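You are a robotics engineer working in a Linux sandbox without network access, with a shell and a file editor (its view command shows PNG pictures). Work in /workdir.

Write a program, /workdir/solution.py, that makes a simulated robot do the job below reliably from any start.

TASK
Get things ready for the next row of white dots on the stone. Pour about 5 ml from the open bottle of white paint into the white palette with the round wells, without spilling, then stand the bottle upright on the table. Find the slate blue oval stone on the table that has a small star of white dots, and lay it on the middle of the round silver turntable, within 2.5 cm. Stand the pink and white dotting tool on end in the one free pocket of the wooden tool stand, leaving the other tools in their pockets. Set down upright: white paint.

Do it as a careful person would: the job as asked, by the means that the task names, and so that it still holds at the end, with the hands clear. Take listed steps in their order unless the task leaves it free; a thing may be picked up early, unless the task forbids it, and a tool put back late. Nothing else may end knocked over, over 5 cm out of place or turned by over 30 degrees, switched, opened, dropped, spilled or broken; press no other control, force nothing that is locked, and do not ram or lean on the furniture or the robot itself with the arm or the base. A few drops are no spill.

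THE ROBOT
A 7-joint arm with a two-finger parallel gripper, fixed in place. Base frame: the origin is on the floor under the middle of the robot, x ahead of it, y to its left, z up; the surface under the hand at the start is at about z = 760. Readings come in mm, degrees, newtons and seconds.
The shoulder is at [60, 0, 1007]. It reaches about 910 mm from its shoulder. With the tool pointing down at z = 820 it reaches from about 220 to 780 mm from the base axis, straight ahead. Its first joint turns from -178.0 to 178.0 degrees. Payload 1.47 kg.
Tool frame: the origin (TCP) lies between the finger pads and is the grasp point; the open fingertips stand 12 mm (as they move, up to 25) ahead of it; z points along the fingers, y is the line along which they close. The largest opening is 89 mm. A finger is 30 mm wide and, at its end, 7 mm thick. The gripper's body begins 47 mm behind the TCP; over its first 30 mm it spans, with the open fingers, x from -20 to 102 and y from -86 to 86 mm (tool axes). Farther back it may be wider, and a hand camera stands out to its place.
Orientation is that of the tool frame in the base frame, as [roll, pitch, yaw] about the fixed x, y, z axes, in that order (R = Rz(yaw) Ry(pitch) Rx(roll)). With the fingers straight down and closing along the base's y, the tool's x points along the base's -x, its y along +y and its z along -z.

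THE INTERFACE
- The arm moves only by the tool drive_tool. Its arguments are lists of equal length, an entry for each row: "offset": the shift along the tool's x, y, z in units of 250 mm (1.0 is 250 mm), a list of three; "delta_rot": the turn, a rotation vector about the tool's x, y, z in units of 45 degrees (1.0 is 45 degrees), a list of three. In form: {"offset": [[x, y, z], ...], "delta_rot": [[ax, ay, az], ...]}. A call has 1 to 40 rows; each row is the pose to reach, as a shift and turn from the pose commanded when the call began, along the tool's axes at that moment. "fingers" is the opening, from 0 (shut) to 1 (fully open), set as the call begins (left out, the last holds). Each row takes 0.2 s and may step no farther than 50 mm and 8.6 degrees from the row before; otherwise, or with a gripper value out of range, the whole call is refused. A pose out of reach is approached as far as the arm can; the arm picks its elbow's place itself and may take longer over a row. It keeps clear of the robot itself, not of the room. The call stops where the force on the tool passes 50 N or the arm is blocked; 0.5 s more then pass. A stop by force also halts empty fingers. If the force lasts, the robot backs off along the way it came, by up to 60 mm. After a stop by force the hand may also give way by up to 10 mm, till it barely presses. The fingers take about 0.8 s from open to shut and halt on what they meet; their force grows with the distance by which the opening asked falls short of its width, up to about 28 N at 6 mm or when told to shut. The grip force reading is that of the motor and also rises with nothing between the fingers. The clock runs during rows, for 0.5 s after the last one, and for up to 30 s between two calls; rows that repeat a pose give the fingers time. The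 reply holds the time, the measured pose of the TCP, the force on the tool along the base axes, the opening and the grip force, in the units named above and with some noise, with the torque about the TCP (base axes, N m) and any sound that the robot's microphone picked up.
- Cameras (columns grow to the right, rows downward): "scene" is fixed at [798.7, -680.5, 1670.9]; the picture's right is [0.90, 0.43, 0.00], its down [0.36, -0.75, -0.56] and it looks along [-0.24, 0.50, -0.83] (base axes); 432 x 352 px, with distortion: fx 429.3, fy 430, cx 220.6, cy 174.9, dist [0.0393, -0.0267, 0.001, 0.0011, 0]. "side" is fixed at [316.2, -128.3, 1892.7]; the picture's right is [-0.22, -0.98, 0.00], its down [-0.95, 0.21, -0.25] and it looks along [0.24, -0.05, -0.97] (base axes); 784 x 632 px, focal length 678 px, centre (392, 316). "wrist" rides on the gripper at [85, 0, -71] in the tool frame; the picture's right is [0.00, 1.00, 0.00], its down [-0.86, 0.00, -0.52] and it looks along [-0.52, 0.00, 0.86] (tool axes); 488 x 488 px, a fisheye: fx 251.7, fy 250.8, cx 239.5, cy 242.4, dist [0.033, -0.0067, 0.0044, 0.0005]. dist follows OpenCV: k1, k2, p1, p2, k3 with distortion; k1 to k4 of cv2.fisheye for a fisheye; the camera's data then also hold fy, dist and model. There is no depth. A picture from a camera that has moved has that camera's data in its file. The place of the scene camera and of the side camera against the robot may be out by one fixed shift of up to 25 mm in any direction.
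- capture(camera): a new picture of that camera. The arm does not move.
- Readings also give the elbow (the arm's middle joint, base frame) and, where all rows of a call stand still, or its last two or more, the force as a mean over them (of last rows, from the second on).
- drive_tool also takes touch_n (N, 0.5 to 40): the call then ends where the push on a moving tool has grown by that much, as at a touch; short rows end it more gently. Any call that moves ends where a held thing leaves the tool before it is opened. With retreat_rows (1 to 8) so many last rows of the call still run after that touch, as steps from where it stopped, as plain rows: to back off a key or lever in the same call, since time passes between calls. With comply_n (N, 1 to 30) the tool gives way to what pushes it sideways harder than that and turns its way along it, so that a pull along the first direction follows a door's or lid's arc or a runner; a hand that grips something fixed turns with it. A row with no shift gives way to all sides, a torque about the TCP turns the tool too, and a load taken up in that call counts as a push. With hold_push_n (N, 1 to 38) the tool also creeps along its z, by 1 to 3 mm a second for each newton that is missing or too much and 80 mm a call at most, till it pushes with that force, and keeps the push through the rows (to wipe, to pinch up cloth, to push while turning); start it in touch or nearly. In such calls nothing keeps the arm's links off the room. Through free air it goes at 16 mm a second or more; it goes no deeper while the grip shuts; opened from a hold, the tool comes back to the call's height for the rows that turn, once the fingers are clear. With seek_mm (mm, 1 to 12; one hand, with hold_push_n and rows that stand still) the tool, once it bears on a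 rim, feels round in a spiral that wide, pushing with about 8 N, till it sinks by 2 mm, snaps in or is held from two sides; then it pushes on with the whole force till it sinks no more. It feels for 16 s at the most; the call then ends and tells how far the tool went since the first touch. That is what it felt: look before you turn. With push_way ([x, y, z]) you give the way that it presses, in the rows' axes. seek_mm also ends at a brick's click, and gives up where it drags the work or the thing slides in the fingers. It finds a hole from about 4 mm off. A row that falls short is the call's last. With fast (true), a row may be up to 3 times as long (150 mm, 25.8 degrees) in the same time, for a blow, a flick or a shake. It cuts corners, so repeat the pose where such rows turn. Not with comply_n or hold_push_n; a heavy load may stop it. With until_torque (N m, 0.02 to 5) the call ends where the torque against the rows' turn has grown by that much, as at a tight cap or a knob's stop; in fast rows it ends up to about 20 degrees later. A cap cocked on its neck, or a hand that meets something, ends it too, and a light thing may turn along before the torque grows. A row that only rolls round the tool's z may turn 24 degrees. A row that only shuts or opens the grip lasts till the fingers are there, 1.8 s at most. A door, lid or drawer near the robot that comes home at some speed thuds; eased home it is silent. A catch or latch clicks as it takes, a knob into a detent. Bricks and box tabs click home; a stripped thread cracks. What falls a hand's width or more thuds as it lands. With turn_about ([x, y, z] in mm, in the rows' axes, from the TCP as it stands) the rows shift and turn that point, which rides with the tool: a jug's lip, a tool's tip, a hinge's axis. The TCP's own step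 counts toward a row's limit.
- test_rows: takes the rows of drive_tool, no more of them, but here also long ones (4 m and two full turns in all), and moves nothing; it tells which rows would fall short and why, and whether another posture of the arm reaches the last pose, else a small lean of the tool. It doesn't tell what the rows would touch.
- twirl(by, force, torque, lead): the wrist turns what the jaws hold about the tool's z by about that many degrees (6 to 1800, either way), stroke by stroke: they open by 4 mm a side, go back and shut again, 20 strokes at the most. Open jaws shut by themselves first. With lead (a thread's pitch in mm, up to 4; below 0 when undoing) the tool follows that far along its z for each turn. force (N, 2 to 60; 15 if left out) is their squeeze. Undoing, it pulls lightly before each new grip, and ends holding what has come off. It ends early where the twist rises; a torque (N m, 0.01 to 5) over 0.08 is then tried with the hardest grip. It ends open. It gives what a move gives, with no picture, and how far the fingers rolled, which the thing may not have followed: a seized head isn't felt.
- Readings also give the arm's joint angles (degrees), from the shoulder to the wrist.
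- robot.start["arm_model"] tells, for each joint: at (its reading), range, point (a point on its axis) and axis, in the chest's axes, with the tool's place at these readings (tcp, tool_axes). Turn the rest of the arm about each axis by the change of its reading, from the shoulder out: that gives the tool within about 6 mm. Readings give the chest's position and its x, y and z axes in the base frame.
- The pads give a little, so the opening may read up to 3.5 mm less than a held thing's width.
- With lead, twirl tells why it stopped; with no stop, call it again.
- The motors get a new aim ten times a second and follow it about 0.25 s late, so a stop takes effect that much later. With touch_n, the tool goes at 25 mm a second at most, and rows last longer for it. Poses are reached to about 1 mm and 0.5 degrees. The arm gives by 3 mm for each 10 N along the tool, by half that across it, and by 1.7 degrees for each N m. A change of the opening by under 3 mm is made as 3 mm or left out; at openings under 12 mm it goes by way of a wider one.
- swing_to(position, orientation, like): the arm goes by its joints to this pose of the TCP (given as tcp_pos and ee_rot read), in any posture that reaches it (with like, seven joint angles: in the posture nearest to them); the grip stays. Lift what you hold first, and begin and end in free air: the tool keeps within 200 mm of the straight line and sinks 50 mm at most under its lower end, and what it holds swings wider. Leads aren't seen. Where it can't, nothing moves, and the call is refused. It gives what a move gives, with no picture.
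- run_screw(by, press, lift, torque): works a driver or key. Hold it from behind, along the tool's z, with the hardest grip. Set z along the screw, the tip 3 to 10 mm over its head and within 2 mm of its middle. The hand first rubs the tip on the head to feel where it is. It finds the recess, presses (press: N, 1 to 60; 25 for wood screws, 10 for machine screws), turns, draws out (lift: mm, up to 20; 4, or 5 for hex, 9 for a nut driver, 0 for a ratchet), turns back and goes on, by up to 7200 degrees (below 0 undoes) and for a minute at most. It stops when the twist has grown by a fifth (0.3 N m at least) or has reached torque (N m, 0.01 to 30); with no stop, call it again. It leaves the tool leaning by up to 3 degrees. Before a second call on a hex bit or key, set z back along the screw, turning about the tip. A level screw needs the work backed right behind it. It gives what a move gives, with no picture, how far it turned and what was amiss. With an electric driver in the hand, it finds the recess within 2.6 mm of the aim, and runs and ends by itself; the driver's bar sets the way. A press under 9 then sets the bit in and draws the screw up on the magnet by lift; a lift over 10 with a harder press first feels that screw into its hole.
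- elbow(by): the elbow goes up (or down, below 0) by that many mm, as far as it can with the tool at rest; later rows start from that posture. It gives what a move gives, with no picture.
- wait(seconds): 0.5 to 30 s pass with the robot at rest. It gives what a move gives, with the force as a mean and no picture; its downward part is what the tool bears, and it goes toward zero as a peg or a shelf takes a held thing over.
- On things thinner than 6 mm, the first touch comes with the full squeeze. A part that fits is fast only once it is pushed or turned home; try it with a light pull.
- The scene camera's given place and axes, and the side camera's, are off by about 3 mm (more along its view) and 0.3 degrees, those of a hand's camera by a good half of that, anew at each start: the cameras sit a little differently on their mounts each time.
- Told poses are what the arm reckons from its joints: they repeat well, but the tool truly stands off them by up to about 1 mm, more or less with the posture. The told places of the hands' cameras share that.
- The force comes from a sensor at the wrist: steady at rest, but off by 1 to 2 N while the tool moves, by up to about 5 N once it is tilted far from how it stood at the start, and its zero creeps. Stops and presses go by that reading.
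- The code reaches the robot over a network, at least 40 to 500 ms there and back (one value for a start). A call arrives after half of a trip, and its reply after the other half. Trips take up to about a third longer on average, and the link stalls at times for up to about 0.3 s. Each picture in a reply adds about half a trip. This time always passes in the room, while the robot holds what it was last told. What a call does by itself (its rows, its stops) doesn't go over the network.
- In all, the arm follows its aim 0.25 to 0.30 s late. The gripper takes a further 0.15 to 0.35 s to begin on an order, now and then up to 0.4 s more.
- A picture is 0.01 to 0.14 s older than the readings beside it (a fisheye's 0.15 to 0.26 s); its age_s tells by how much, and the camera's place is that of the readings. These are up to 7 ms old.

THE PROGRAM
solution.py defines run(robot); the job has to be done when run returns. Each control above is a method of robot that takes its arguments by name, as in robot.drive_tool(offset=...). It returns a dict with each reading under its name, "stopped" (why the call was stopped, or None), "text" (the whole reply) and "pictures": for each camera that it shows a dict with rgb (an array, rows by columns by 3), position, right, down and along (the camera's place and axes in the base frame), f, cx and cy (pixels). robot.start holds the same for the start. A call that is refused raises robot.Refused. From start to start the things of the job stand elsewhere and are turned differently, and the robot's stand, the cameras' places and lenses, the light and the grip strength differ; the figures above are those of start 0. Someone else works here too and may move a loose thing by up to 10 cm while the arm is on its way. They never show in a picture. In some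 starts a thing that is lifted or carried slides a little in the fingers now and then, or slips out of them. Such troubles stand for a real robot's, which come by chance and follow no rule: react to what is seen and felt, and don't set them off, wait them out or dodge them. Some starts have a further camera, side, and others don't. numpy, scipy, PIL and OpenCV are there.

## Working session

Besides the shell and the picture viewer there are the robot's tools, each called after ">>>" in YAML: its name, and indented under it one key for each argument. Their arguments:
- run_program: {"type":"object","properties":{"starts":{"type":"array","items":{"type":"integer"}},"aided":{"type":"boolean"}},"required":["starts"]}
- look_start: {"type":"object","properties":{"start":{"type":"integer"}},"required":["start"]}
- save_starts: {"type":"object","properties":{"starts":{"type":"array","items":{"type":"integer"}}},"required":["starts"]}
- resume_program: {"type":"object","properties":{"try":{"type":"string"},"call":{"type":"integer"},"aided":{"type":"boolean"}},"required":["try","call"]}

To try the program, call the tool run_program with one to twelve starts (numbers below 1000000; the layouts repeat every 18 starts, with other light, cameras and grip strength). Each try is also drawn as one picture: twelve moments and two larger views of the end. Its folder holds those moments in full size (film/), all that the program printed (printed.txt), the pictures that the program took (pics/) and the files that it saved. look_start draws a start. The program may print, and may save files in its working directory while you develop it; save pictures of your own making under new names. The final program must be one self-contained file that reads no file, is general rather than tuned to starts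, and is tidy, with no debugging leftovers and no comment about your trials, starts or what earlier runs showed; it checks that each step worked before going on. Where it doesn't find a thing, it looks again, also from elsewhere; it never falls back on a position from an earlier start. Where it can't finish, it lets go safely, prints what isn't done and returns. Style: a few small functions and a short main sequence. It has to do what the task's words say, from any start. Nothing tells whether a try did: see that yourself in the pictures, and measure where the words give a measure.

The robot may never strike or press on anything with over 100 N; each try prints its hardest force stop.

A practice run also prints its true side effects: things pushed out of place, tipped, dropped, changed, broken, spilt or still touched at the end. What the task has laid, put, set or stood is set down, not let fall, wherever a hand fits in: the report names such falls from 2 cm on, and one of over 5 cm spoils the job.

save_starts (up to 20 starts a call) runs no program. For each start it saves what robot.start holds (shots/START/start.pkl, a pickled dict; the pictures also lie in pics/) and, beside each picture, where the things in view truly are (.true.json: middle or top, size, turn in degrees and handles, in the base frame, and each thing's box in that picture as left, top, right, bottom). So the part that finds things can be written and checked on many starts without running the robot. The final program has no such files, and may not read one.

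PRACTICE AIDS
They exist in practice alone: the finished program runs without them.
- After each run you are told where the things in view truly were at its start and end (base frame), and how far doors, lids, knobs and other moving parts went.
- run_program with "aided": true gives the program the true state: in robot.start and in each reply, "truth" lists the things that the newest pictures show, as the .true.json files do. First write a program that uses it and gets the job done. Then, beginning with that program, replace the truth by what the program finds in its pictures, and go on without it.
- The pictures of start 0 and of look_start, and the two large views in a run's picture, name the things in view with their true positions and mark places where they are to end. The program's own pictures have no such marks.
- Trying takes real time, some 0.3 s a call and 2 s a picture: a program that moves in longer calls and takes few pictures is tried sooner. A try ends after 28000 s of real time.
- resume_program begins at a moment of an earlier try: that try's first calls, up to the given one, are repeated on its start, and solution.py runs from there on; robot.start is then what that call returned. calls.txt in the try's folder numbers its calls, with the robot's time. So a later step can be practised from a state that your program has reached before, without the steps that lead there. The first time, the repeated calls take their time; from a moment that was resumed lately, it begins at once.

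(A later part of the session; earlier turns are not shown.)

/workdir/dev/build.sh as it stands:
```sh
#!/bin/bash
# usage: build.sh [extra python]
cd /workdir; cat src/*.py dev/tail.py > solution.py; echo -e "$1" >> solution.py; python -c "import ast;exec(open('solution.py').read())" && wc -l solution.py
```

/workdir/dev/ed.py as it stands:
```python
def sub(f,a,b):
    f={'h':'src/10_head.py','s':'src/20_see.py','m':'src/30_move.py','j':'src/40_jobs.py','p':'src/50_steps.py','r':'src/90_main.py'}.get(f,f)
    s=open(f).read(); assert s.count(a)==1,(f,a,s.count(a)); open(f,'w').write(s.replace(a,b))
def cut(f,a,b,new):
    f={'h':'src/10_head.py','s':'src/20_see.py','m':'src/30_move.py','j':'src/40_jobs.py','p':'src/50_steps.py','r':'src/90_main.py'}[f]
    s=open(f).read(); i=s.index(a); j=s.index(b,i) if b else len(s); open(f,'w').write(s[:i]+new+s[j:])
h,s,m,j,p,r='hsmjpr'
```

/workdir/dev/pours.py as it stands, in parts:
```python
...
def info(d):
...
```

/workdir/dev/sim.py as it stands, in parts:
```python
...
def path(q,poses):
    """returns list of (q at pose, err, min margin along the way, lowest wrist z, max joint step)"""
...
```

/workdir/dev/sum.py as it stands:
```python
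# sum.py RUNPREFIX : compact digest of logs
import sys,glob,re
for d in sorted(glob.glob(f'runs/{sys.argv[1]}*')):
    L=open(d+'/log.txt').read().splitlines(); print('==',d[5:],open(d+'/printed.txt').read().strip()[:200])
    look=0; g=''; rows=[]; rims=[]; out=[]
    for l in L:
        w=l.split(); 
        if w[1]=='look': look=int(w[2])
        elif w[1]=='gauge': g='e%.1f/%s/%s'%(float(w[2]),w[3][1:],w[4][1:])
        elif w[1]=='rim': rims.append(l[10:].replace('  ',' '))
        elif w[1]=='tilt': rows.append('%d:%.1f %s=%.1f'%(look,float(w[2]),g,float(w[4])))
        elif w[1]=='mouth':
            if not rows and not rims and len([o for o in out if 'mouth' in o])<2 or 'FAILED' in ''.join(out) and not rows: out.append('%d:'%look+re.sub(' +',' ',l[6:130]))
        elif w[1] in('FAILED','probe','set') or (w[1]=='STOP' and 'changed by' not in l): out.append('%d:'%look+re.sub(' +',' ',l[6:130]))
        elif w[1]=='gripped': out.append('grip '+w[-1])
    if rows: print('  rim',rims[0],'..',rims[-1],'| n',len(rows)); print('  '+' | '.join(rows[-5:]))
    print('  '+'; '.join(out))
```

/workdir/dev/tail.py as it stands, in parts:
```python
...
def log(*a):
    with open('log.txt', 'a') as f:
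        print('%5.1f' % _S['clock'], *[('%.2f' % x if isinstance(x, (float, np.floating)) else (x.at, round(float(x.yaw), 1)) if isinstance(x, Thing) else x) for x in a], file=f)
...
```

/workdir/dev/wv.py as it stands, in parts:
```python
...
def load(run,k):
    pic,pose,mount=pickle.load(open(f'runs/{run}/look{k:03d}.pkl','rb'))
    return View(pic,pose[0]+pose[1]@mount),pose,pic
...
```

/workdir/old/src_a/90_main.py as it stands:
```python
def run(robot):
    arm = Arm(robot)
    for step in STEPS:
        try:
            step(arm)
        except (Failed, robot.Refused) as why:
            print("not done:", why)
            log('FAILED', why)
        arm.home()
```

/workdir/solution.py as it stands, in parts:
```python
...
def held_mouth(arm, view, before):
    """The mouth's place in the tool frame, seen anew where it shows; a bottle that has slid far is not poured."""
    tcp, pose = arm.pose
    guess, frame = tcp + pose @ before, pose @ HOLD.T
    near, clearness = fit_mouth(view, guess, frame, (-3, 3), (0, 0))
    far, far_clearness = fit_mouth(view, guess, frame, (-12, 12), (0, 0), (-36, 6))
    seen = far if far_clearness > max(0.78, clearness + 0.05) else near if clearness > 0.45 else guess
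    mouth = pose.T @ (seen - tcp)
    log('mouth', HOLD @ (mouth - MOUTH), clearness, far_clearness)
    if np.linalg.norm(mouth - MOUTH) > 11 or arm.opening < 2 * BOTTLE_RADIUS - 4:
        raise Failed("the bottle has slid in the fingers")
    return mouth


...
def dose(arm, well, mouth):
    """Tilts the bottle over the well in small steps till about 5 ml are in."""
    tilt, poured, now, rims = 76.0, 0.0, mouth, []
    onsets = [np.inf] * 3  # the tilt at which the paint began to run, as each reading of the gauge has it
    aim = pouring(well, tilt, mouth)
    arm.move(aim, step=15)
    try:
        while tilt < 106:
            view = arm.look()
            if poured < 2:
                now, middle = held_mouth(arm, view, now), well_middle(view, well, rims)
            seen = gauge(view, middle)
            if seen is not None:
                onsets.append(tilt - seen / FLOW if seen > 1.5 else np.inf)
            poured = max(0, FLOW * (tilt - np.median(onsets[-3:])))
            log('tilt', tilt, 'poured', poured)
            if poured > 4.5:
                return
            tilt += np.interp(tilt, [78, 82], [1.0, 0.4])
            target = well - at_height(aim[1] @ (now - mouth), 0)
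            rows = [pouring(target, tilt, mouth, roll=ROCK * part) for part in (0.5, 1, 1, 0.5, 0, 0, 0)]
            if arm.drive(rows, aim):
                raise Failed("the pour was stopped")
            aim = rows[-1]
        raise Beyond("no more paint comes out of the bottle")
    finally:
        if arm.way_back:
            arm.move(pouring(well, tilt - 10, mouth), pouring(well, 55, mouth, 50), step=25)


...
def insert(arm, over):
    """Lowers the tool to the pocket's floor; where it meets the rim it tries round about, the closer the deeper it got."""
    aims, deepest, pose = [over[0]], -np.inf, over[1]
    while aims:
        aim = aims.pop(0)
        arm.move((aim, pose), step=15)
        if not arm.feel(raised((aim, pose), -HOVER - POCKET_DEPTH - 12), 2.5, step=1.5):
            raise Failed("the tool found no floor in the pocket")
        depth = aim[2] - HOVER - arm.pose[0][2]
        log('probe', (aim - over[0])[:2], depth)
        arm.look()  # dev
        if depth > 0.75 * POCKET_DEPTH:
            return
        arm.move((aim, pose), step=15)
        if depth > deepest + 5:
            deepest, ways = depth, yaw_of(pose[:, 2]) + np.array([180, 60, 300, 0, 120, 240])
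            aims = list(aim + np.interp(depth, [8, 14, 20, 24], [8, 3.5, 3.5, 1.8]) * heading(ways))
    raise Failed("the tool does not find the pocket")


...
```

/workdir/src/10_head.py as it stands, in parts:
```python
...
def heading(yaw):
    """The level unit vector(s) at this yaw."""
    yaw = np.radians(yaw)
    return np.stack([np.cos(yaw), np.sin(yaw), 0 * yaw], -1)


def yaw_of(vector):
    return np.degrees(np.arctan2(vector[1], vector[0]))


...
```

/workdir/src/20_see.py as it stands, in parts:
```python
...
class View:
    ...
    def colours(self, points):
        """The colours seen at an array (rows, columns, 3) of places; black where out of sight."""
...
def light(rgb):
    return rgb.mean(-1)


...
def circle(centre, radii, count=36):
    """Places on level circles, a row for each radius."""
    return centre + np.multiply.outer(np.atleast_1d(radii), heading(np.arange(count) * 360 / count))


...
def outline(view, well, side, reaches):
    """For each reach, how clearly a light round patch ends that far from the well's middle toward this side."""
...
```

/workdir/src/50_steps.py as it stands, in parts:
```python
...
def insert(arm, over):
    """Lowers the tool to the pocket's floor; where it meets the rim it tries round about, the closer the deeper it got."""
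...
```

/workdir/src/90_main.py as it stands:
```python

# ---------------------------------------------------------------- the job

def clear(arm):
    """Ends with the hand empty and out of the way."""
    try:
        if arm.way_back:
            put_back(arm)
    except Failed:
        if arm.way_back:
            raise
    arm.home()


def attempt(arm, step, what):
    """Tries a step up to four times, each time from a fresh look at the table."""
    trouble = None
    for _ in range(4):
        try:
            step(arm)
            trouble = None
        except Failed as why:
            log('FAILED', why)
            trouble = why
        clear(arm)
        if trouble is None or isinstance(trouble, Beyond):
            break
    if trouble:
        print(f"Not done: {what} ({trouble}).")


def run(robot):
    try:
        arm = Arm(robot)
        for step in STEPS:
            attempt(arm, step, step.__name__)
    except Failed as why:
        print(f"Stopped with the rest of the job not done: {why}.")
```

>>> run_program:
  starts: [1008,1012,1013,1023,1025]
  aided: true

```text
start 1008: the program ran to its end; ended at 129 s after 83 calls; force stops 0; side effects: paint white tipped; spilled 24 ml or g; paint white is still touched; something was spilt; picture: runs/040_start1008/film.png
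truly, at the start (base frame, mm): white paint bottle middle [279.0, 112.0, 810.0], turned 57.0 degrees; paint palette middle [766.0, -8.0, 766.0], turned 37.0 degrees; craft table top [620.0, -150.0, 760.0], turned -90.0 degrees; slate blue oval stone middle [622.0, -18.0, 770.0], turned -87.0 degrees; turntable top top [580.0, -420.0, 793.0], turned -90.0 degrees; pink and white dotting tool middle [703.0, -206.0, 766.0], turned 4.0 degrees; free tool stand pocket top [862.0, -258.0, 768.0], turned -90.0 degrees; paint bottle cap middle [410.0, 100.0, 767.0], turned -90.0 degrees; blue paint pot middle [610.0, 100.0, 774.0], turned -90.0 degrees; small mixing cup middle [545.0, 195.0, 780.0], turned -90.0 degrees; pink pot lid middle [650.0, 185.0, 784.0], turned -90.0 degrees; paper towel middle [638.0, -138.0, 760.0], its own corners [[507.0, 10.0, 760.0], [489.0, -269.0, 760.0], [769.0, -287.0, 760.0], [786.0, -7.0, 760.0]], 100% lying open; paint bottle cap middle [750.0, 140.0, 856.0], turned -105.0 degrees; pink paint pot middle [650.0, 185.0, 773.0], turned -90.0 degrees; wooden stirring stick middle [603.0, 270.0, 761.0], turned -94.0 degrees; bare oval cement stone middle [550.0, 310.0, 769.0], turned -102.0 degrees
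truly, at the end (base frame, mm): white paint bottle middle [720.0, -169.0, 903.0], turned -21.0 degrees; paint palette middle [766.0, -8.0, 766.0], turned 37.0 degrees; craft table top [620.0, -150.0, 760.0], turned -90.0 degrees; slate blue oval stone middle [622.0, -18.0, 770.0], turned -87.0 degrees; turntable top top [580.0, -420.0, 793.0], turned -90.0 degrees; pink and white dotting tool middle [703.0, -206.0, 766.0], turned 4.0 degrees; free tool stand pocket top [862.0, -258.0, 768.0], turned -90.0 degrees; yellow and white dotting tool middle [864.0, -158.0, 836.0], turned -43.0 degrees; purple and white dotting tool middle [864.0, -192.0, 836.0], turned -43.0 degrees; teal and white dotting tool middle [864.0, -124.0, 836.0], turned -47.0 degrees; paper towel middle [638.0, -138.0, 760.0], its own corners [[507.0, 10.0, 760.0], [489.0, -269.0, 760.0], [769.0, -287.0, 760.0], [787.0, -7.0, 760.0]], 100% lying open; green and white dotting tool middle [864.0, -226.0, 836.0], turned -43.0 degrees; orange dotting rod middle [898.0, -156.0, 828.0], turned -90.0 degrees; yellow dotting rod middle [898.0, -190.0, 828.0], turned -90.0 degrees; red dotting rod middle [898.0, -122.0, 828.0], turned -90.0 degrees; wooden tool stand middle [880.0, -190.0, 786.0], turned -90.0 degrees
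truly, parts that move: dial turns from 0 (shut) to 355 (open) degrees: 0 at the start, 0 to 0 on the way, 0 at the end; left table drawer slides from 0 (shut) to 320 (open) mm: 0 at the start, 0 to 0 on the way, 0 at the end

start 1012: the program ran to its end; ended at 154 s after 85 calls; force stops 0; side effects: paint white tipped; spilled 21 ml or g; paint white is still touched; something was spilt; picture: runs/040_start1012/film.png
truly, at the start (base frame, mm): white paint bottle middle [335.0, 228.0, 810.0], turned -78.0 degrees; paint palette middle [725.0, 61.0, 767.0], turned 84.0 degrees; craft table top [620.0, -50.0, 760.0], turned -90.0 degrees; slate blue oval stone middle [531.0, -38.0, 770.0], turned -87.0 degrees; turntable top top [580.0, -320.0, 793.0], turned -90.0 degrees; pink and white dotting tool middle [703.0, -106.0, 766.0], turned 4.0 degrees; free tool stand pocket top [862.0, -158.0, 768.0], turned -90.0 degrees; paint bottle cap middle [410.0, 200.0, 767.0], turned -90.0 degrees; paper towel middle [638.0, -38.0, 760.0], its own corners [[507.0, 110.0, 760.0], [489.0, -169.0, 760.0], [769.0, -187.0, 760.0], [787.0, 93.0, 760.0]], 100% lying open
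truly, at the end (base frame, mm): white paint bottle middle [685.0, -98.0, 903.0], turned 133.0 degrees; paint palette middle [725.0, 61.0, 767.0], turned 84.0 degrees; craft table top [620.0, -50.0, 760.0], turned -90.0 degrees; slate blue oval stone middle [531.0, -38.0, 770.0], turned -87.0 degrees; turntable top top [580.0, -320.0, 793.0], turned -90.0 degrees; pink and white dotting tool middle [703.0, -106.0, 766.0], turned 4.0 degrees; free tool stand pocket top [862.0, -158.0, 768.0], turned -90.0 degrees; paper towel middle [638.0, -38.0, 760.0], its own corners [[507.0, 110.0, 760.0], [489.0, -169.0, 760.0], [769.0, -187.0, 760.0], [787.0, 93.0, 760.0]], 100% lying open; purple and white dotting tool middle [864.0, -92.0, 836.0], turned -43.0 degrees; yellow and white dotting tool middle [864.0, -58.0, 836.0], turned -43.0 degrees; green and white dotting tool middle [864.0, -126.0, 836.0], turned -43.0 degrees; teal and white dotting tool middle [864.0, -24.0, 836.0], turned -47.0 degrees; cotton swab middle [685.0, -235.0, 762.0], turned -86.0 degrees; cotton swab middle [663.0, -235.0, 762.0], turned -93.0 degrees; cotton swab middle [641.0, -235.0, 762.0], turned -100.0 degrees; yellow dotting rod middle [898.0, -90.0, 828.0], turned -90.0 degrees
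truly, parts that move: work lamp head turns from -40 (shut) to 40 (open) degrees: -0 at the start, -0 to -0 on the way, -0 at the end

start 1013: the program ran to its end; ended at 139 s after 85 calls; force stops 0; side effects: paint white tipped; spilled 22 ml or g; paint white is still touched; something was spilt; picture: runs/040_start1013/film.png
truly, at the start (base frame, mm): white paint bottle middle [368.0, 210.0, 810.0], turned 5.0 degrees; paint palette middle [563.0, 359.0, 766.0], turned -176.0 degrees; craft table top [670.0, 200.0, 760.0], turned -90.0 degrees; slate blue oval stone middle [710.0, 342.0, 770.0], turned -87.0 degrees; turntable top top [630.0, -70.0, 793.0], turned -90.0 degrees; pink and white dotting tool middle [753.0, 144.0, 766.0], turned 4.0 degrees; free tool stand pocket top [912.0, 92.0, 768.0], turned -90.0 degrees; turntable plate middle [630.0, -70.0, 788.0], turned to -0.0 degrees (shut 0.0, open 360.0); painting turntable middle [630.0, -70.0, 770.0], turned -90.0 degrees; cotton swab middle [691.0, 15.0, 762.0], turned -100.0 degrees; cotton swab middle [713.0, 15.0, 762.0], turned -93.0 degrees; cotton swab middle [735.0, 15.0, 762.0], turned -86.0 degrees; paper towel middle [688.0, 212.0, 760.0], its own corners [[557.0, 360.0, 760.0], [540.0, 81.0, 760.0], [819.0, 63.0, 760.0], [837.0, 343.0, 760.0]], 100% lying open; rinsing water cup middle [800.0, -35.0, 798.0], turned -90.0 degrees; black round stone middle [600.0, -230.0, 770.0], turned -82.0 degrees; right table drawer middle [469.0, -180.0, 659.0], slid to 0.0 (shut 0.0, open 320.0)
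truly, at the end (base frame, mm): white paint bottle middle [592.0, 180.0, 903.0], turned 43.0 degrees; paint palette middle [563.0, 359.0, 766.0], turned -176.0 degrees; craft table top [670.0, 200.0, 760.0], turned -90.0 degrees; slate blue oval stone middle [710.0, 342.0, 770.0], turned -87.0 degrees; turntable top top [630.0, -70.0, 793.0], turned -90.0 degrees; pink and white dotting tool middle [753.0, 144.0, 766.0], turned 4.0 degrees; free tool stand pocket top [912.0, 92.0, 768.0], turned -90.0 degrees; paper towel middle [688.0, 212.0, 760.0], its own corners [[557.0, 360.0, 760.0], [540.0, 81.0, 760.0], [819.0, 63.0, 760.0], [837.0, 343.0, 760.0]], 100% lying open; cotton swab middle [691.0, 15.0, 762.0], turned -100.0 degrees; cotton swab middle [713.0, 15.0, 762.0], turned -93.0 degrees; cotton swab middle [735.0, 15.0, 762.0], turned -86.0 degrees; turntable plate middle [630.0, -70.0, 788.0], turned to -0.0 degrees (shut 0.0, open 360.0); painting turntable middle [630.0, -70.0, 770.0], turned -90.0 degrees; blue paint pot middle [660.0, 450.0, 774.0], turned -90.0 degrees; paint bottle cap middle [460.0, 450.0, 767.0], turned -90.0 degrees; rinsing water cup middle [800.0, -35.0, 798.0], turned -90.0 degrees
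truly, parts that move: turntable plate turns from 0 (shut) to 360 (open) degrees: -0 at the start, -0 to -0 on the way, -0 at the end; right table drawer slides from 0 (shut) to 320 (open) mm: 0 at the start, 0 to 0 on the way, 0 at the end

start 1023: the program ran to its end; ended at 160 s after 110 calls; force stops 0; side effects: paint white tipped; spilled 20 ml or g; paint white is still touched; something was spilt; picture: runs/040_start1023/film.png
truly, at the start (base frame, mm): white paint bottle middle [432.0, 476.0, 810.0], turned -111.0 degrees; paint palette middle [777.0, 274.0, 767.0], turned -97.0 degrees; craft table top [620.0, 150.0, 760.0], turned -90.0 degrees; slate blue oval stone middle [571.0, 194.0, 770.0], turned -87.0 degrees; turntable top top [580.0, -120.0, 793.0], turned -90.0 degrees; pink and white dotting tool middle [703.0, 94.0, 766.0], turned 4.0 degrees; free tool stand pocket top [862.0, 42.0, 768.0], turned -90.0 degrees; paint bottle cap middle [410.0, 400.0, 767.0], turned -90.0 degrees; small mixing cup middle [545.0, 495.0, 780.0], turned -90.0 degrees; blue paint pot middle [610.0, 400.0, 774.0], turned -90.0 degrees; pink pot lid middle [650.0, 485.0, 784.0], turned -90.0 degrees; bare oval cement stone middle [550.0, 610.0, 769.0], turned -102.0 degrees; pink paint pot middle [650.0, 485.0, 773.0], turned -90.0 degrees; wooden stirring stick middle [603.0, 570.0, 761.0], turned -94.0 degrees; paint bottle cap middle [750.0, 440.0, 856.0], turned -105.0 degrees
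truly, at the end (base frame, mm): white paint bottle middle [772.0, 70.0, 902.0], turned 151.0 degrees; paint palette middle [777.0, 274.0, 767.0], turned -97.0 degrees; craft table top [620.0, 150.0, 760.0], turned -90.0 degrees; slate blue oval stone middle [571.0, 194.0, 770.0], turned -87.0 degrees; turntable top top [580.0, -120.0, 793.0], turned -90.0 degrees; pink and white dotting tool middle [703.0, 96.0, 766.0], turned 4.0 degrees; free tool stand pocket top [862.0, 42.0, 768.0], turned -90.0 degrees; green and white dotting tool middle [864.0, 74.0, 836.0], turned -43.0 degrees; purple and white dotting tool middle [864.0, 108.0, 836.0], turned -43.0 degrees; yellow and white dotting tool middle [864.0, 142.0, 836.0], turned -43.0 degrees; green dotting rod middle [898.0, 76.0, 828.0], turned -90.0 degrees; yellow dotting rod middle [898.0, 110.0, 828.0], turned -90.0 degrees; teal and white dotting tool middle [864.0, 176.0, 836.0], turned -47.0 degrees; blue dotting rod middle [898.0, 42.0, 828.0], turned -90.0 degrees; orange dotting rod middle [898.0, 144.0, 828.0], turned -90.0 degrees; wooden tool stand middle [880.0, 110.0, 786.0], turned -90.0 degrees
truly, parts that move: turntable plate turns from 0 (shut) to 360 (open) degrees: -0 at the start, -0 to -0 on the way, -0 at the end; work lamp head turns from -40 (shut) to 40 (open) degrees: -0 at the start, -0 to -0 on the way, -0 at the end; dial turns from 0 (shut) to 355 (open) degrees: 0 at the start, 0 to 0 on the way, 0 at the end

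start 1025: the program ran to its end; ended at 126 s after 74 calls; force stops 0; side effects: paint white tipped; spilled 26 ml or g; paint white is still touched; something was spilt; picture: runs/040_start1025/film.png
truly, at the start (base frame, mm): white paint bottle middle [279.0, 410.0, 810.0], turned -54.0 degrees; paint palette middle [760.0, 172.0, 767.0], turned 161.0 degrees; craft table top [620.0, 100.0, 760.0], turned -90.0 degrees; slate blue oval stone middle [742.0, -11.0, 770.0], turned -87.0 degrees; turntable top top [580.0, -170.0, 793.0], turned -90.0 degrees; pink and white dotting tool middle [703.0, 44.0, 766.0], turned 4.0 degrees; free tool stand pocket top [862.0, -8.0, 768.0], turned -90.0 degrees; turntable plate middle [580.0, -170.0, 788.0], turned to -0.0 degrees (shut 0.0, open 360.0); black round stone middle [550.0, -330.0, 770.0], turned -82.0 degrees; teal oval stone middle [545.0, -430.0, 769.0], turned -10.0 degrees; cotton swab middle [641.0, -85.0, 762.0], turned -100.0 degrees; varnish brush middle [625.0, -400.0, 765.0], turned 91.0 degrees; cotton swab middle [663.0, -85.0, 762.0], turned -93.0 degrees; cotton swab middle [685.0, -85.0, 762.0], turned -86.0 degrees; rinsing water cup middle [750.0, -135.0, 798.0], turned -90.0 degrees
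truly, at the end (base frame, mm): white paint bottle middle [722.0, -3.0, 901.0], turned 109.0 degrees; paint palette middle [760.0, 172.0, 767.0], turned 162.0 degrees; craft table top [620.0, 100.0, 760.0], turned -90.0 degrees; slate blue oval stone middle [742.0, -11.0, 770.0], turned -87.0 degrees; turntable top top [580.0, -170.0, 793.0], turned -90.0 degrees; pink and white dotting tool middle [703.0, 42.0, 766.0], turned 5.0 degrees; free tool stand pocket top [862.0, -8.0, 768.0], turned -90.0 degrees; green and white dotting tool middle [864.0, 24.0, 836.0], turned -43.0 degrees; purple and white dotting tool middle [864.0, 58.0, 836.0], turned -43.0 degrees; cotton swab middle [685.0, -85.0, 762.0], turned -86.0 degrees; cotton swab middle [663.0, -85.0, 762.0], turned -93.0 degrees; rinsing water cup middle [750.0, -135.0, 798.0], turned -90.0 degrees; yellow and white dotting tool middle [864.0, 92.0, 836.0], turned -43.0 degrees; cotton swab middle [641.0, -85.0, 762.0], turned -100.0 degrees; blue dotting rod middle [898.0, -8.0, 828.0], turned -90.0 degrees; green dotting rod middle [898.0, 26.0, 828.0], turned -90.0 degrees
truly, parts that move: turntable plate turns from 0 (shut) to 360 (open) degrees: -0 at the start, -0 to -0 on the way, -0 at the end; work lamp head turns from -40 (shut) to 40 (open) degrees: -0 at the start, -0 to -0 on the way, -0 at the end
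```

```bash
cd /workdir; python dev/sum.py 040 | cut -c1-500; python dev/pours.py 9 040
```

```text
== 040_start1008 
  rim [0.95 1.77 0. ] 0.60 .. [0.49 0.73 0. ] 0.72 | n 26
  29:87.3 e10.1/.82/.71=0.0 | 30:87.8 e12.5/.97/.95=0.0 | 31:88.2 e13.4/.83/.79=3.8 | 32:88.5 e14.8/.85/.97=4.5 | 33:89.0 e16.0/.67/.88=5.8
  grip 33.90; 5:mouth [ 0.53 -0.4 -0. ] 0.98 0.98; 7:mouth [-0.04 -1.2 -0. ] 0.85 0.85
== 040_start1012 
  rim [0.8 1.14 0. ] 0.69 .. [0.12 0.12 0. ] 0.69 | n 27
  30:87.8 e11.0/.79/.77=0.0 | 31:88.2 e12.0/.73/.83=2.9 | 32:88.5 e13.5/.63/.87=3.6 | 33:89.0 e15.5/.49/.24=4.2 | 34:89.3 e15.8/.66/.21=4.8
  grip 33.10; 5:mouth [1.14 0.48 0. ] 0.99 0.99; 7:mouth [ 1.19 -0.6 -0. ] 0.77 0.79
== 040_start1013 
  rim [-0.14 -0.7  0. ] 0.36 .. [0.2 1.33 0. ] 0.75 | n 26
  30:87.3 e9.2/.72/.76=0.0 | 31:87.8 e13.0/.91/.76=0.0 | 32:88.2 e12.0/.83/.76=2.9 | 33:88.5 e14.0/.60/.72=4.4 | 34:89.0 e15.0/.81/.66=5.0
  grip 32.80; 6:mouth [0.01 0.24 0. ] 0.99 0.99; 8:mouth [-0.58 -0.12 -0. ] 0.91 0.91
== 040_start1023 
  rim [0.82 1.11 0. ] 0.51 .. [ 0.05 -0.48 0. ] 0.70 | n 33
  43:90.2 e11.6/.86/.67=2.7 | 44:90.5 e11.8/.81/.76=3.3 | 45:91.0 e12.9/.60/.83=3.5 | 46:91.3 e15.0/.83/.92=4.1 | 47:91.8 e15.9/.71/.83=6.0
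  grip 33.90; 12:mouth [-0.38 -0.4 -0. ] 0.99 0.99; 14:mouth [-0.33 -0.5 0. ] 0.90 0.90
== 040_start1025 
  rim [0.42 0.99 0. ] 0.67 .. [0.42 0.66 0. ] 0.55 | n 22
  25:85.8 e11.3/.93/.76=0.0 | 26:86.2 e12.3/.95/.89=3.1 | 27:86.5 e13.2/.89/.76=3.7 | 28:87.0 e18.4/.54/.31=4.4 | 29:87.3 e20.3/.79/0.00=5.8
  grip 34.00; 5:mouth [0.55 0.58 0. ] 0.81 0.83; 7:mouth [ 0.01 -0.1 0. ] 0.87 0.87
```

View /workdir/v/m.png

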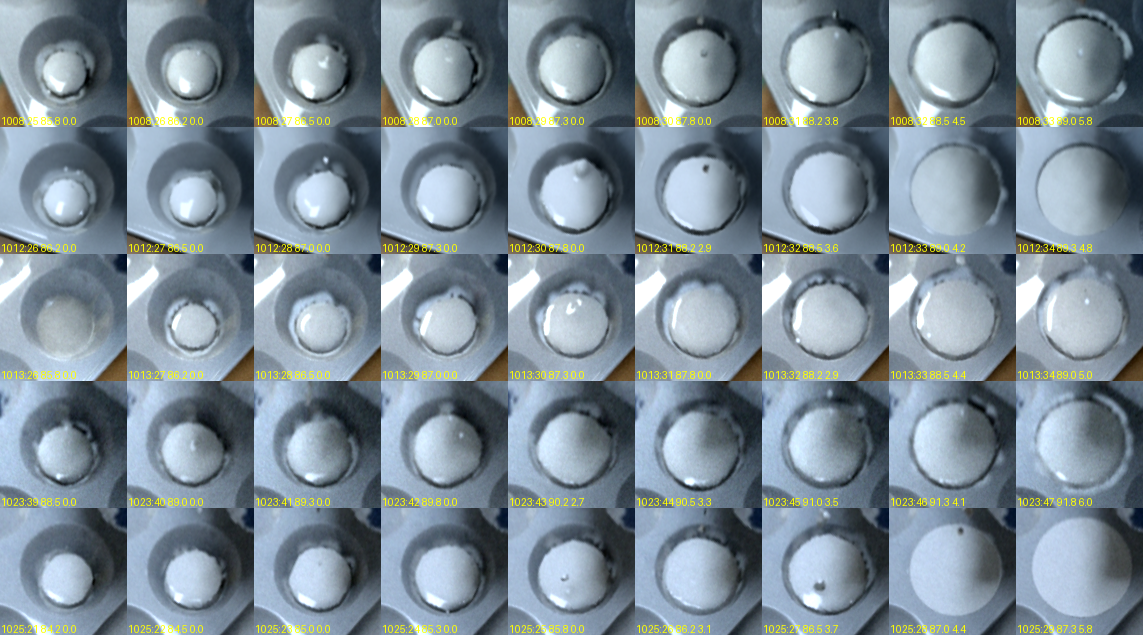

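```bash
cd /workdir; python - <<'E'
import glob
for d in sorted(glob.glob('runs/03[2-9]*')+glob.glob('runs/040*')):
    try: L=open(d+'/log.txt').read().splitlines()
    except: continue
    g=[l.split()[2:] for l in L if l.split()[1]=='gauge']
    if g: print(d[5:], ' '.join('%s%.0f'%('?' if float(x[1])<=0.5 else '', float(x[0])) for x in g))
E
```

```text
032_start1008 10 10 10 10 10 9 10 9 9 9 9 9 9 9 9 9 9 9 9 9 9 9 9 9 9 9 9 8 8 8 8 8 8 8 13 16
032_start1009 8 8 8 8 9 8 8 8 8 8 8 8 8 8 8 8 8 8 8 8 8 8 8 8 8 8 8 ?9 ?8 8 8 9 9 11 12 13 14 14
032_start1010 9 8 9 9 9 8 8 8 8 8 8 8 8 9 8 8 8 8 8 8 8 8 8 8 8 8 8 8 8 8 8 8 8 8 8 8 8 ?8 ?8 ?8 ?8 9 13 16
032_start1011 8 8 8 8 8 8 8 8 8 8 8 8 8 8 8 8 8 8 8 8 ?8 8 ?8 8 ?8 ?8 ?8 ?8 ?8 8 ?8 9 11 13 13 14 15
032_start1012 9 9 9 9 8 8 8 8 8 8 8 8 8 8 8 8 8 8 8 8 8 8 8 8 8 ?8 8 8 9 9 10 12 13 ?14 16 16
032_start1014 9 9 9 8 9 8 8 8 8 8 8 8 8 8 8 8 8 8 8 8 8 8 8 8 ?9 ?8 8 9 10 11 12 13 13 14 15
032_start1016 9 8 9 8 9 8 8 8 8 8 8 8 8 8 8 8 8 8 8 ?9 8 8 8 8 8 ?8 ?9 ?9 8 ?9 8 8 9 10 11 13 13 13 15
032_start1017 9 9 9 9 9 9 9 8 9 9 9 8 8 ?8 ?8 ?8 ?8 ?8 ?8 ?8 8 9 10 11 13 13 14 15
032_start1018 9 8 8 8 8 8 8 8 8 8 8 8 8 8 8 8 8 8 21 8 21 8 8 8 ?8 ?8 ?8 ?20 8 8 ?8 8 8 8 10 11 13 13 13 14
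032_start1019 9 9 9 9 8 8 9 9 8 8 9 8 8 8 8 8 ?8 ?8 8 8 8 9 11 12 12 12 13 15
032_start1020 8 8 8 8 8 8 8 8 8 8 8 8 8 8 8 8 8 8 8 8 8 8 8 8 8 8 8 8 8 9 10 11 13 13 14 15
035_start1010 9 9 9 9 9 9 9 9 9 8 8 8 8 8 8 8 8 8 8 8 8 8 8 8 8 8 8 8 8 8 8 8 8 8 ?8 8 13 16
035_start1012 9 9 8 8 8 8 8 8 8 8 8 8 8 8 8 8 8 8 8 8 8 8 8 8 8 9 10 8 9 11 12 14 14 14
035_start1013 10 10 10 10 10 10 10 9 9 9 9 9 9 9 9 9 9 9 9 8 8 8 8 8 8 8 9 ?8 9 8 ?10 ?10 ?14 ?10 ?10 ?10 ?10 10 10 ?10 ?10 12 11 12 12 14 21
035_start1014 9 9 9 9 9 8 8 8 8 8 8 8 8 8 8 8 8 8 8 8 8 8 8 8 8 8 8 8 8 8 8 9 12 13 14 14 15
035_start1015 9 9 9 9 9 9 9 9 9 9 9 8 8 8 8 8 8 8 8 8 8 8 8 8 8 8 8 8 8 8 10 11 13 13 14
035_start1017 9 9 9 8 8 8 8 8 8 8 9 9 8 8 8 8 ?8 ?8 ?8 ?8 ?8 ?8 ?8 8 ?8 8 8 9 11 12 13 14 15
035_start1021 9 9 9 9 8 9 8 8 8 8 8 8 8 8 8 8 8 8 8 8 8 8 8 8 8 8 8 8 8 8 8 8 9 10 12 12 13 14 14
035_start1022 8 8 9 8 8 8 8 8 8 8 8 8 8 8 8 8 8 8 8 8 8 8 8 8 8 ?8 8 9 8 ?10 8 9 10 12 13 13 14 15
035_start1023 8 8 8 8 8 8 8 8 8 8 8 8 8 8 8 8 8 8 8 8 8 8 8 8 8 8 8 8 8 8 8 8 8 8 8 ?8 ?8 ?8 ?8 ?8 ?8 ?8 ?8 11 15 ?17 ?22 ?22 23
035_start1024 10 9 9 9 9 9 9 9 9 9 9 8 8 8 8 8 8 8 9 10 9 9 10 11 12 13 14 14 15
035_start1025 10 10 10 10 9 9 9 9 9 9 9 9 9 9 9 8 8 8 9 9 10 12 13 13 14 14 15 16 ?14 16
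035_start1026 10 10 10 10 10 10 10 10 10 10 10 10 10 10 10 10 9 9 9 9 9 9 9 9 9 9 9 9 10 10 12 13 13 14 15
037_start1008 10 10 10 10 10 10 10 10 10 9 10 9 9 9 9 9 9 9 9 9 9 9 9 9 9 9 10 8 10 11 13 13 14 15
037_start1010 9 9 9 9 9 9 9 8 8 8 8 8 8 8 9 8 8 8 8 8 8 8 8 8 8 8 8 ?8 8 8 ?8 8 8 ?8 10 12 14 14
037_start1012 9 9 9 8 8 8 8 8 8 8 8 8 8 8 8 8 8 8 8 8 8 8 8 8 8 8 8 8 8 9 11 13 13 13 16 20
037_start1013 10 10 10 10 10 10 10
037_start1023 8 8 8 8 8 8 8 8 8 8 8 8 8 8 8 8 8 8 8 8 8 8 8 8 8 8 8 8 8 8 8 8 8 8 ?8 ?8 ?8 ?8 9 13 15 ?16
037_start1025 10 10 9 10 10 9 9 9 9 9 9 9 9 9 9 9 9 8 9 9 9 8 9 10 12 13 13 13 14 15
038_start1008 10 10 10 10 10 10 10 10 10 9 9 9 10 9 9 9 9 9 9 9 9 9 9 10 8 10 11 12 13 13 14 15
038_start1010 9 9 8 9 9 9 9 8 8 9 8 8
038_start1012 9 9 9 8 8 8 9 8 8 8 8 8 8 8 8 8 8 8 8 8 8 8 8 9 8 8 9 11 13 13 14
038_start1013 10 10 10 10 10 10 10 10 10 9 9 9 9 9 9 9 8 8 8 8 8 8 8 8 ?9 9 8 8 13 12 ?12 14 15 ?21
038_start1023 8 8 8 8 8 8 8 8 8 8 8 8 8 8 8 8 8 8 8 8 8 8 8 8 8 8 8 8 8 8 8 9 8 9 11 12 12 13 15
038_start1025 10 10 10 9 9 9 9 9 9 9 9 9 9 9 9 9 9 9 9 9 9 8 9 10 11 13 16 16 17
040_start1008 10 10 10 9 9 9 9 9 9 9 9 9 9 9 9 8 8 9 9 8 9 10 12 13 15 16
040_start1012 8 8 8 8 8 8 8 8 8 8 8 8 8 8 8 8 8 9 9 8 9 9 11 12 14 ?16 16
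040_start1013 ?9 ?9 ?9 ?9 ?8 ?16 ?16 ?15 ?16 8 8 8 8 8 8 8 8 8 9 9 9 9 13 12 14 15
040_start1023 8 8 8 8 8 8 8 8 8 8 8 8 8 8 8 8 8 8 8 8 8 8 9 9 8 9 9 11 12 12 13 15 16
040_start1025 9 9 9 9 9 8 9 9 8 8 8 8 9 8 8 9 10 11 12 13 18 20
```

```bash
cd /workdir; cat dev/wv.py | head -30; cat > dev/t30.py <<'E'
import sys,glob,re; sys.path.insert(0,'dev')
from pours import *
import pickle
D=[]
for d in sorted(glob.glob('runs/03[2-9]*')+glob.glob('runs/04*')):
    try: I=info(d)
    except Exception as e: continue
    if not I: continue
    ks,t,c=I
    for k,tt in zip(ks,t):
        v,pose,pic=load(d[5:],k)
        far=yaw_of(c-v.eye); reaches=np.arange(8,25,0.1)
        edges=ndimage.gaussian_filter1d(outline(v,c,far,reaches),3)
        rr=np.arange(0,25,0.5)
        P=c+np.multiply.outer(rr,heading(far+np.arange(-40,41,5)))
        L=np.median(np.log(light(v.colours(P))+10),1)
        D.append((d[5:],k,tt[1],edges,L))
pickle.dump(D,open('dev/g.pkl','wb')); print(len(D))
E
python dev/t30.py
```

```text
# wv.py cols RUN x,y looks : rectified views of the well + mouth crop
import sys,pickle,glob,numpy as np
sys.path.insert(0,'dev')
exec(''.join(open(f).read() for f in sorted(glob.glob('src/[1-4]*.py'))))
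log=lambda *a:None
from PIL import Image,ImageDraw
def load(run,k):
    pic,pose,mount=pickle.load(open(f'runs/{run}/look{k:03d}.pkl','rb'))
    return View(pic,pose[0]+pose[1]@mount),pose,pic
def rng(ks):
    for k in ks.split(','):
        yield from (range(int(k.split('-')[0]),int(k.split('-')[1])+1) if '-' in k else [int(k)])
if __name__=='__main__':
  n=int(sys.argv[1]); ims=[]
  for a in sys.argv[2:]:
    run,xy,ks=a.split(':'); c=np.array([*map(float,xy.split(',')),0])
    for k in rng(ks):
        v,pose,pic=load(run,k)
        im=v.colours(v.plan(PALETTE_TOP-1,23,0.2,c))[::-1]
        lo,hi=np.percentile(im,[0.5,99]); im=Image.fromarray(np.clip((im-lo*.8)/(hi-lo*.8)*255,0,255).astype('u1'))
        m=Image.fromarray(np.array(pic['rgb'],'u1')).crop((185,205,301,300)).resize((231,189),Image.BICUBIC)
        t=Image.new('RGB',(231,420)); t.paste(im,(0,0)); t.paste(m,(0,231))
        tilt=np.degrees(np.arccos((pose[1]@HOLD[2])[2]))
        ImageDraw.Draw(t).text((3,3),f'{run[4:]}:{k} {tilt:.1f}',fill=(255,0,0)); ims.append(t)
  w,h=ims[0].size; M=Image.new('RGB',(w*min(n,len(ims)),h*((len(ims)+n-1)//n)))
  for k,i in enumerate(ims): M.paste(i,(w*(k%n),h*(k//n)))
  M.save('v/m.png')
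1339
```

```bash
cd /workdir; python - <<'E'
import pickle,numpy as np
D=pickle.load(open('dev/g.pkl','rb'))
R=np.arange(8,25,0.1); rr=np.arange(0,25,.5)
rows=[]
for run,k,t,e,L in D:
    r=R[e.argmax()]
    if r>10.8:
        mid=np.median(L[:12]); wall=L[(rr>=8)&(rr<=r-1.5)]
        rows.append((mid-wall.min(),run,k,r,e.max(), mid-L[(rr>=11)&(rr<=13)].mean()))
rows.sort(reverse=True)
for x in rows[:30]: print('%.2f %s %d r=%.1f c=%.2f  w12=%.2f'%x)
print(len(rows))
# empty-well wall darkness
import collections
E=collections.defaultdict(list)
for run,k,t,e,L in D:
    if R[e.argmax()]<10: E[run].append(np.median(L[:12])-L[(rr>=11)&(rr<=13)].mean())
print(' '.join('%.2f'%min(v) for v in E.values()))
E
```

```text
0.16 035_start1012 37 r=11.1 c=0.84  w12=0.42
0.14 038_start1013 37 r=13.1 c=0.77  w12=0.15
0.14 038_start1013 42 r=21.2 c=0.46  w12=0.02
0.12 035_start1013 52 r=11.6 c=0.71  w12=0.24
0.12 035_start1013 53 r=11.9 c=0.70  w12=0.24
0.12 040_start1012 34 r=15.8 c=0.66  w12=0.08
0.11 035_start1013 50 r=12.0 c=0.69  w12=0.23
0.11 040_start1012 33 r=15.5 c=0.49  w12=0.08
0.09 035_start1013 51 r=11.0 c=0.71  w12=0.25
0.08 032_start1011 41 r=12.7 c=0.83  w12=0.10
0.08 040_start1013 31 r=13.0 c=0.90  w12=0.13
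0.08 035_start1023 61 r=22.2 c=0.40  w12=-0.01
0.08 035_start1025 33 r=14.3 c=0.77  w12=0.07
0.07 035_start1025 34 r=15.2 c=0.74  w12=0.04
0.07 035_start1013 55 r=21.0 c=0.63  w12=0.02
0.07 040_start1013 33 r=14.0 c=0.60  w12=0.07
0.07 035_start1025 37 r=16.1 c=0.78  w12=0.02
0.07 040_start1013 32 r=12.0 c=0.83  w12=0.18
0.07 032_start1018 45 r=12.6 c=0.93  w12=0.10
0.07 032_start1018 44 r=11.0 c=0.97  w12=0.57
0.07 040_start1008 30 r=12.4 c=0.98  w12=0.22
0.07 040_start1013 34 r=15.0 c=0.81  w12=0.06
0.06 035_start1025 35 r=16.0 c=0.61  w12=0.05
0.06 035_start1025 30 r=12.7 c=0.94  w12=0.12
0.06 032_start1012 42 r=15.6 c=0.55  w12=0.02
0.06 035_start1025 31 r=13.4 c=0.89  w12=0.08
0.06 035_start1025 29 r=11.7 c=0.95  w12=0.22
0.06 035_start1025 32 r=13.8 c=0.84  w12=0.06
0.06 040_start1008 33 r=16.0 c=0.67  w12=0.04
0.05 035_start1015 57 r=12.9 c=0.90  w12=0.07
181
0.33 0.26 0.26 0.31 0.30 0.27 0.26 0.25 0.28 0.28 0.31 0.25 0.31 0.11 0.27 0.38 0.24 0.32 0.32 0.20 0.34 0.27 0.34 0.35 0.26 0.31 0.30 0.21 0.28 0.35 0.26 0.32 0.17 0.22 0.27 0.33 0.31 0.20 0.19 0.26
```

```bash
cd /workdir; cat > dev/t31.py <<'E'
import sys,glob,re; sys.path.insert(0,'dev')
from pours import *
rs=np.random.RandomState(0)
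def g(view,well,lim):
    far, reaches = yaw_of(well - view.eye), np.arange(8, 25, 0.1)
    edges = ndimage.gaussian_filter1d(outline(view, well, far, reaches), 3)
    wall = np.median(light(view.colours(well + np.multiply.outer(reaches - 2, heading(far + np.arange(-40, 41, 5))))), 1)
    out=[]
    for l in lim:
        e=edges*(np.minimum.accumulate(wall) > l * np.median(light(view.colours(circle(well,[2.,4.])))))
        out.append((reaches[e.argmax()],e.max()))
    return out
lims=[0,0.75,0.8,0.85]; cnt=np.zeros((4,4),int); n=[0,0]
for d in sorted(glob.glob('runs/03[2-9]*')+glob.glob('runs/04*')):
    try: I=info(d)
    except Exception as e: continue
    if not I: continue
    ks,t,c=I
    for k,tt in zip(ks,t):
        v,pose,pic=load(d[5:],k)
        r0,c0=g(v,c,[0])[0]
        for i in range(3):
            o=g(v,c+np.append(rs.randn(2)*1.3,0),lims)
            if r0<9.5:
                n[0]+=1
                for j,(r,cl) in enumerate(o): cnt[j,0]+= r>13.5 and cl>0.5; cnt[j,1]+= r>11 and cl>0.5
            elif r0>12 and c0>.5:
                n[1]+=1
                for j,(r,cl) in enumerate(o): cnt[j,2]+= cl<=0.5; cnt[j,3]+= cl>0.5 and r<r0-3
print(n); print(cnt)
E
python dev/t31.py
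```

```text
[3153, 411]
[[ 1 32 49  4]
 [ 1 31 49  4]
 [ 1 31 50  4]
 [ 0 25 50  4]]
```

```bash
cd /workdir; for d in runs/040*; do echo $d; grep mouth $d/log.txt | awk 'NR%4==0' | cut -c12- | tr -s ' ' | tr '\n' ';'; echo; done
```

```text
runs/040_start1008
 [ 0.32 -0.85 -0. ] 0.66 0.72; [ 0.36 -0.91 -0. ] 0.58 0.64; [ 0.1 -1.22 -0. ] 0.58 0.64; [ 0.07 -1.26 -0. ] 0.48 0.61; [ 0. -1.96 -0. ] 0.41 0.46; [ 0.11 -1.14 -0. ] 0.47 0.55;
runs/040_start1012
 [ 0.91 -0.43 -0. ] 0.46 0.58; [ 0.91 -0.43 -0. ] 0.39 0.55; [ 0.91 -0.43 -0. ] 0.39 0.53; [ 0.91 -0.43 -0. ] 0.28 0.50; [ 0.91 -0.43 -0. ] 0.31 0.51; [ 0.91 -0.43 -0. ] 0.39 0.51;
runs/040_start1013
 [-0.36 0.05 -0. ] 0.56 0.65; [-0.09 -0.49 -0. ] 0.49 0.58; [ 0.57 -0.46 0. ] 0.52 0.56; [ 0.41 0.22 -0. ] 0.45 0.49; [ 0.85 0.03 -0. ] 0.44 0.49; [ 1.61 0.53 -0. ] 0.50 0.53;
runs/040_start1023
 [-0.08 -0.88 -0. ] 0.84 0.86; [ 0.32 -0.55 -0. ] 0.79 0.83; [-2.5 -0.36 4.05] 0.79 0.82; [-2.52 -0.35 4.05] 0.77 0.79; [-2.31 -0.31 4.05] 0.78 0.78; [-2.07 -0.22 4.05] 0.63 0.64; [-2.02 -0.07 4.05] 0.64 0.64;
runs/040_start1025
 [ 0.13 -0.11 0. ] 0.67 0.70; [ 0.33 -0.01 0. ] 0.61 0.67; [ 0.74 -0.11 -0. ] 0.51 0.63; [ 0.46 -0.14 0. ] 0.46 0.53; [-0.19 -0.35 0. ] 0.38 0.55;
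```

```bash
cd /workdir; python - <<'E'
exec(open('dev/ed.py').read())
sub(p,"""    seen = far if far_clearness > max(0.78, clearness + 0.05) else near if clearness > 0.45 else guess
""","""    jumped = far_clearness > max(0.78, clearness + 0.05) and np.linalg.norm(far - guess) > 6
    seen = far if jumped else near if clearness > 0.45 else guess
""")
sub(p,"if poured > 4.5:","if poured > 4:  # the rest is on its way")
sub(p,'''"""Lowers the tool to the pocket's floor; where it meets the rim it tries round about, the closer the deeper it got."""''','''"""Lowers the tool to the pocket's floor; stopped by the rim, it tries round about, closer the deeper it got."""''')
E
dev/build.sh "STEPS=[pour_paint,lay_stone,stand_tool]"; grep -n "jumped\|poured > 4" solution.py
```

```text
910 solution.py
707:    jumped = far_clearness > max(0.78, clearness + 0.05) and np.linalg.norm(far - guess) > 6
708:    seen = far if jumped else near if clearness > 0.45 else guess
742:            if poured > 4:  # the rest is on its way
```

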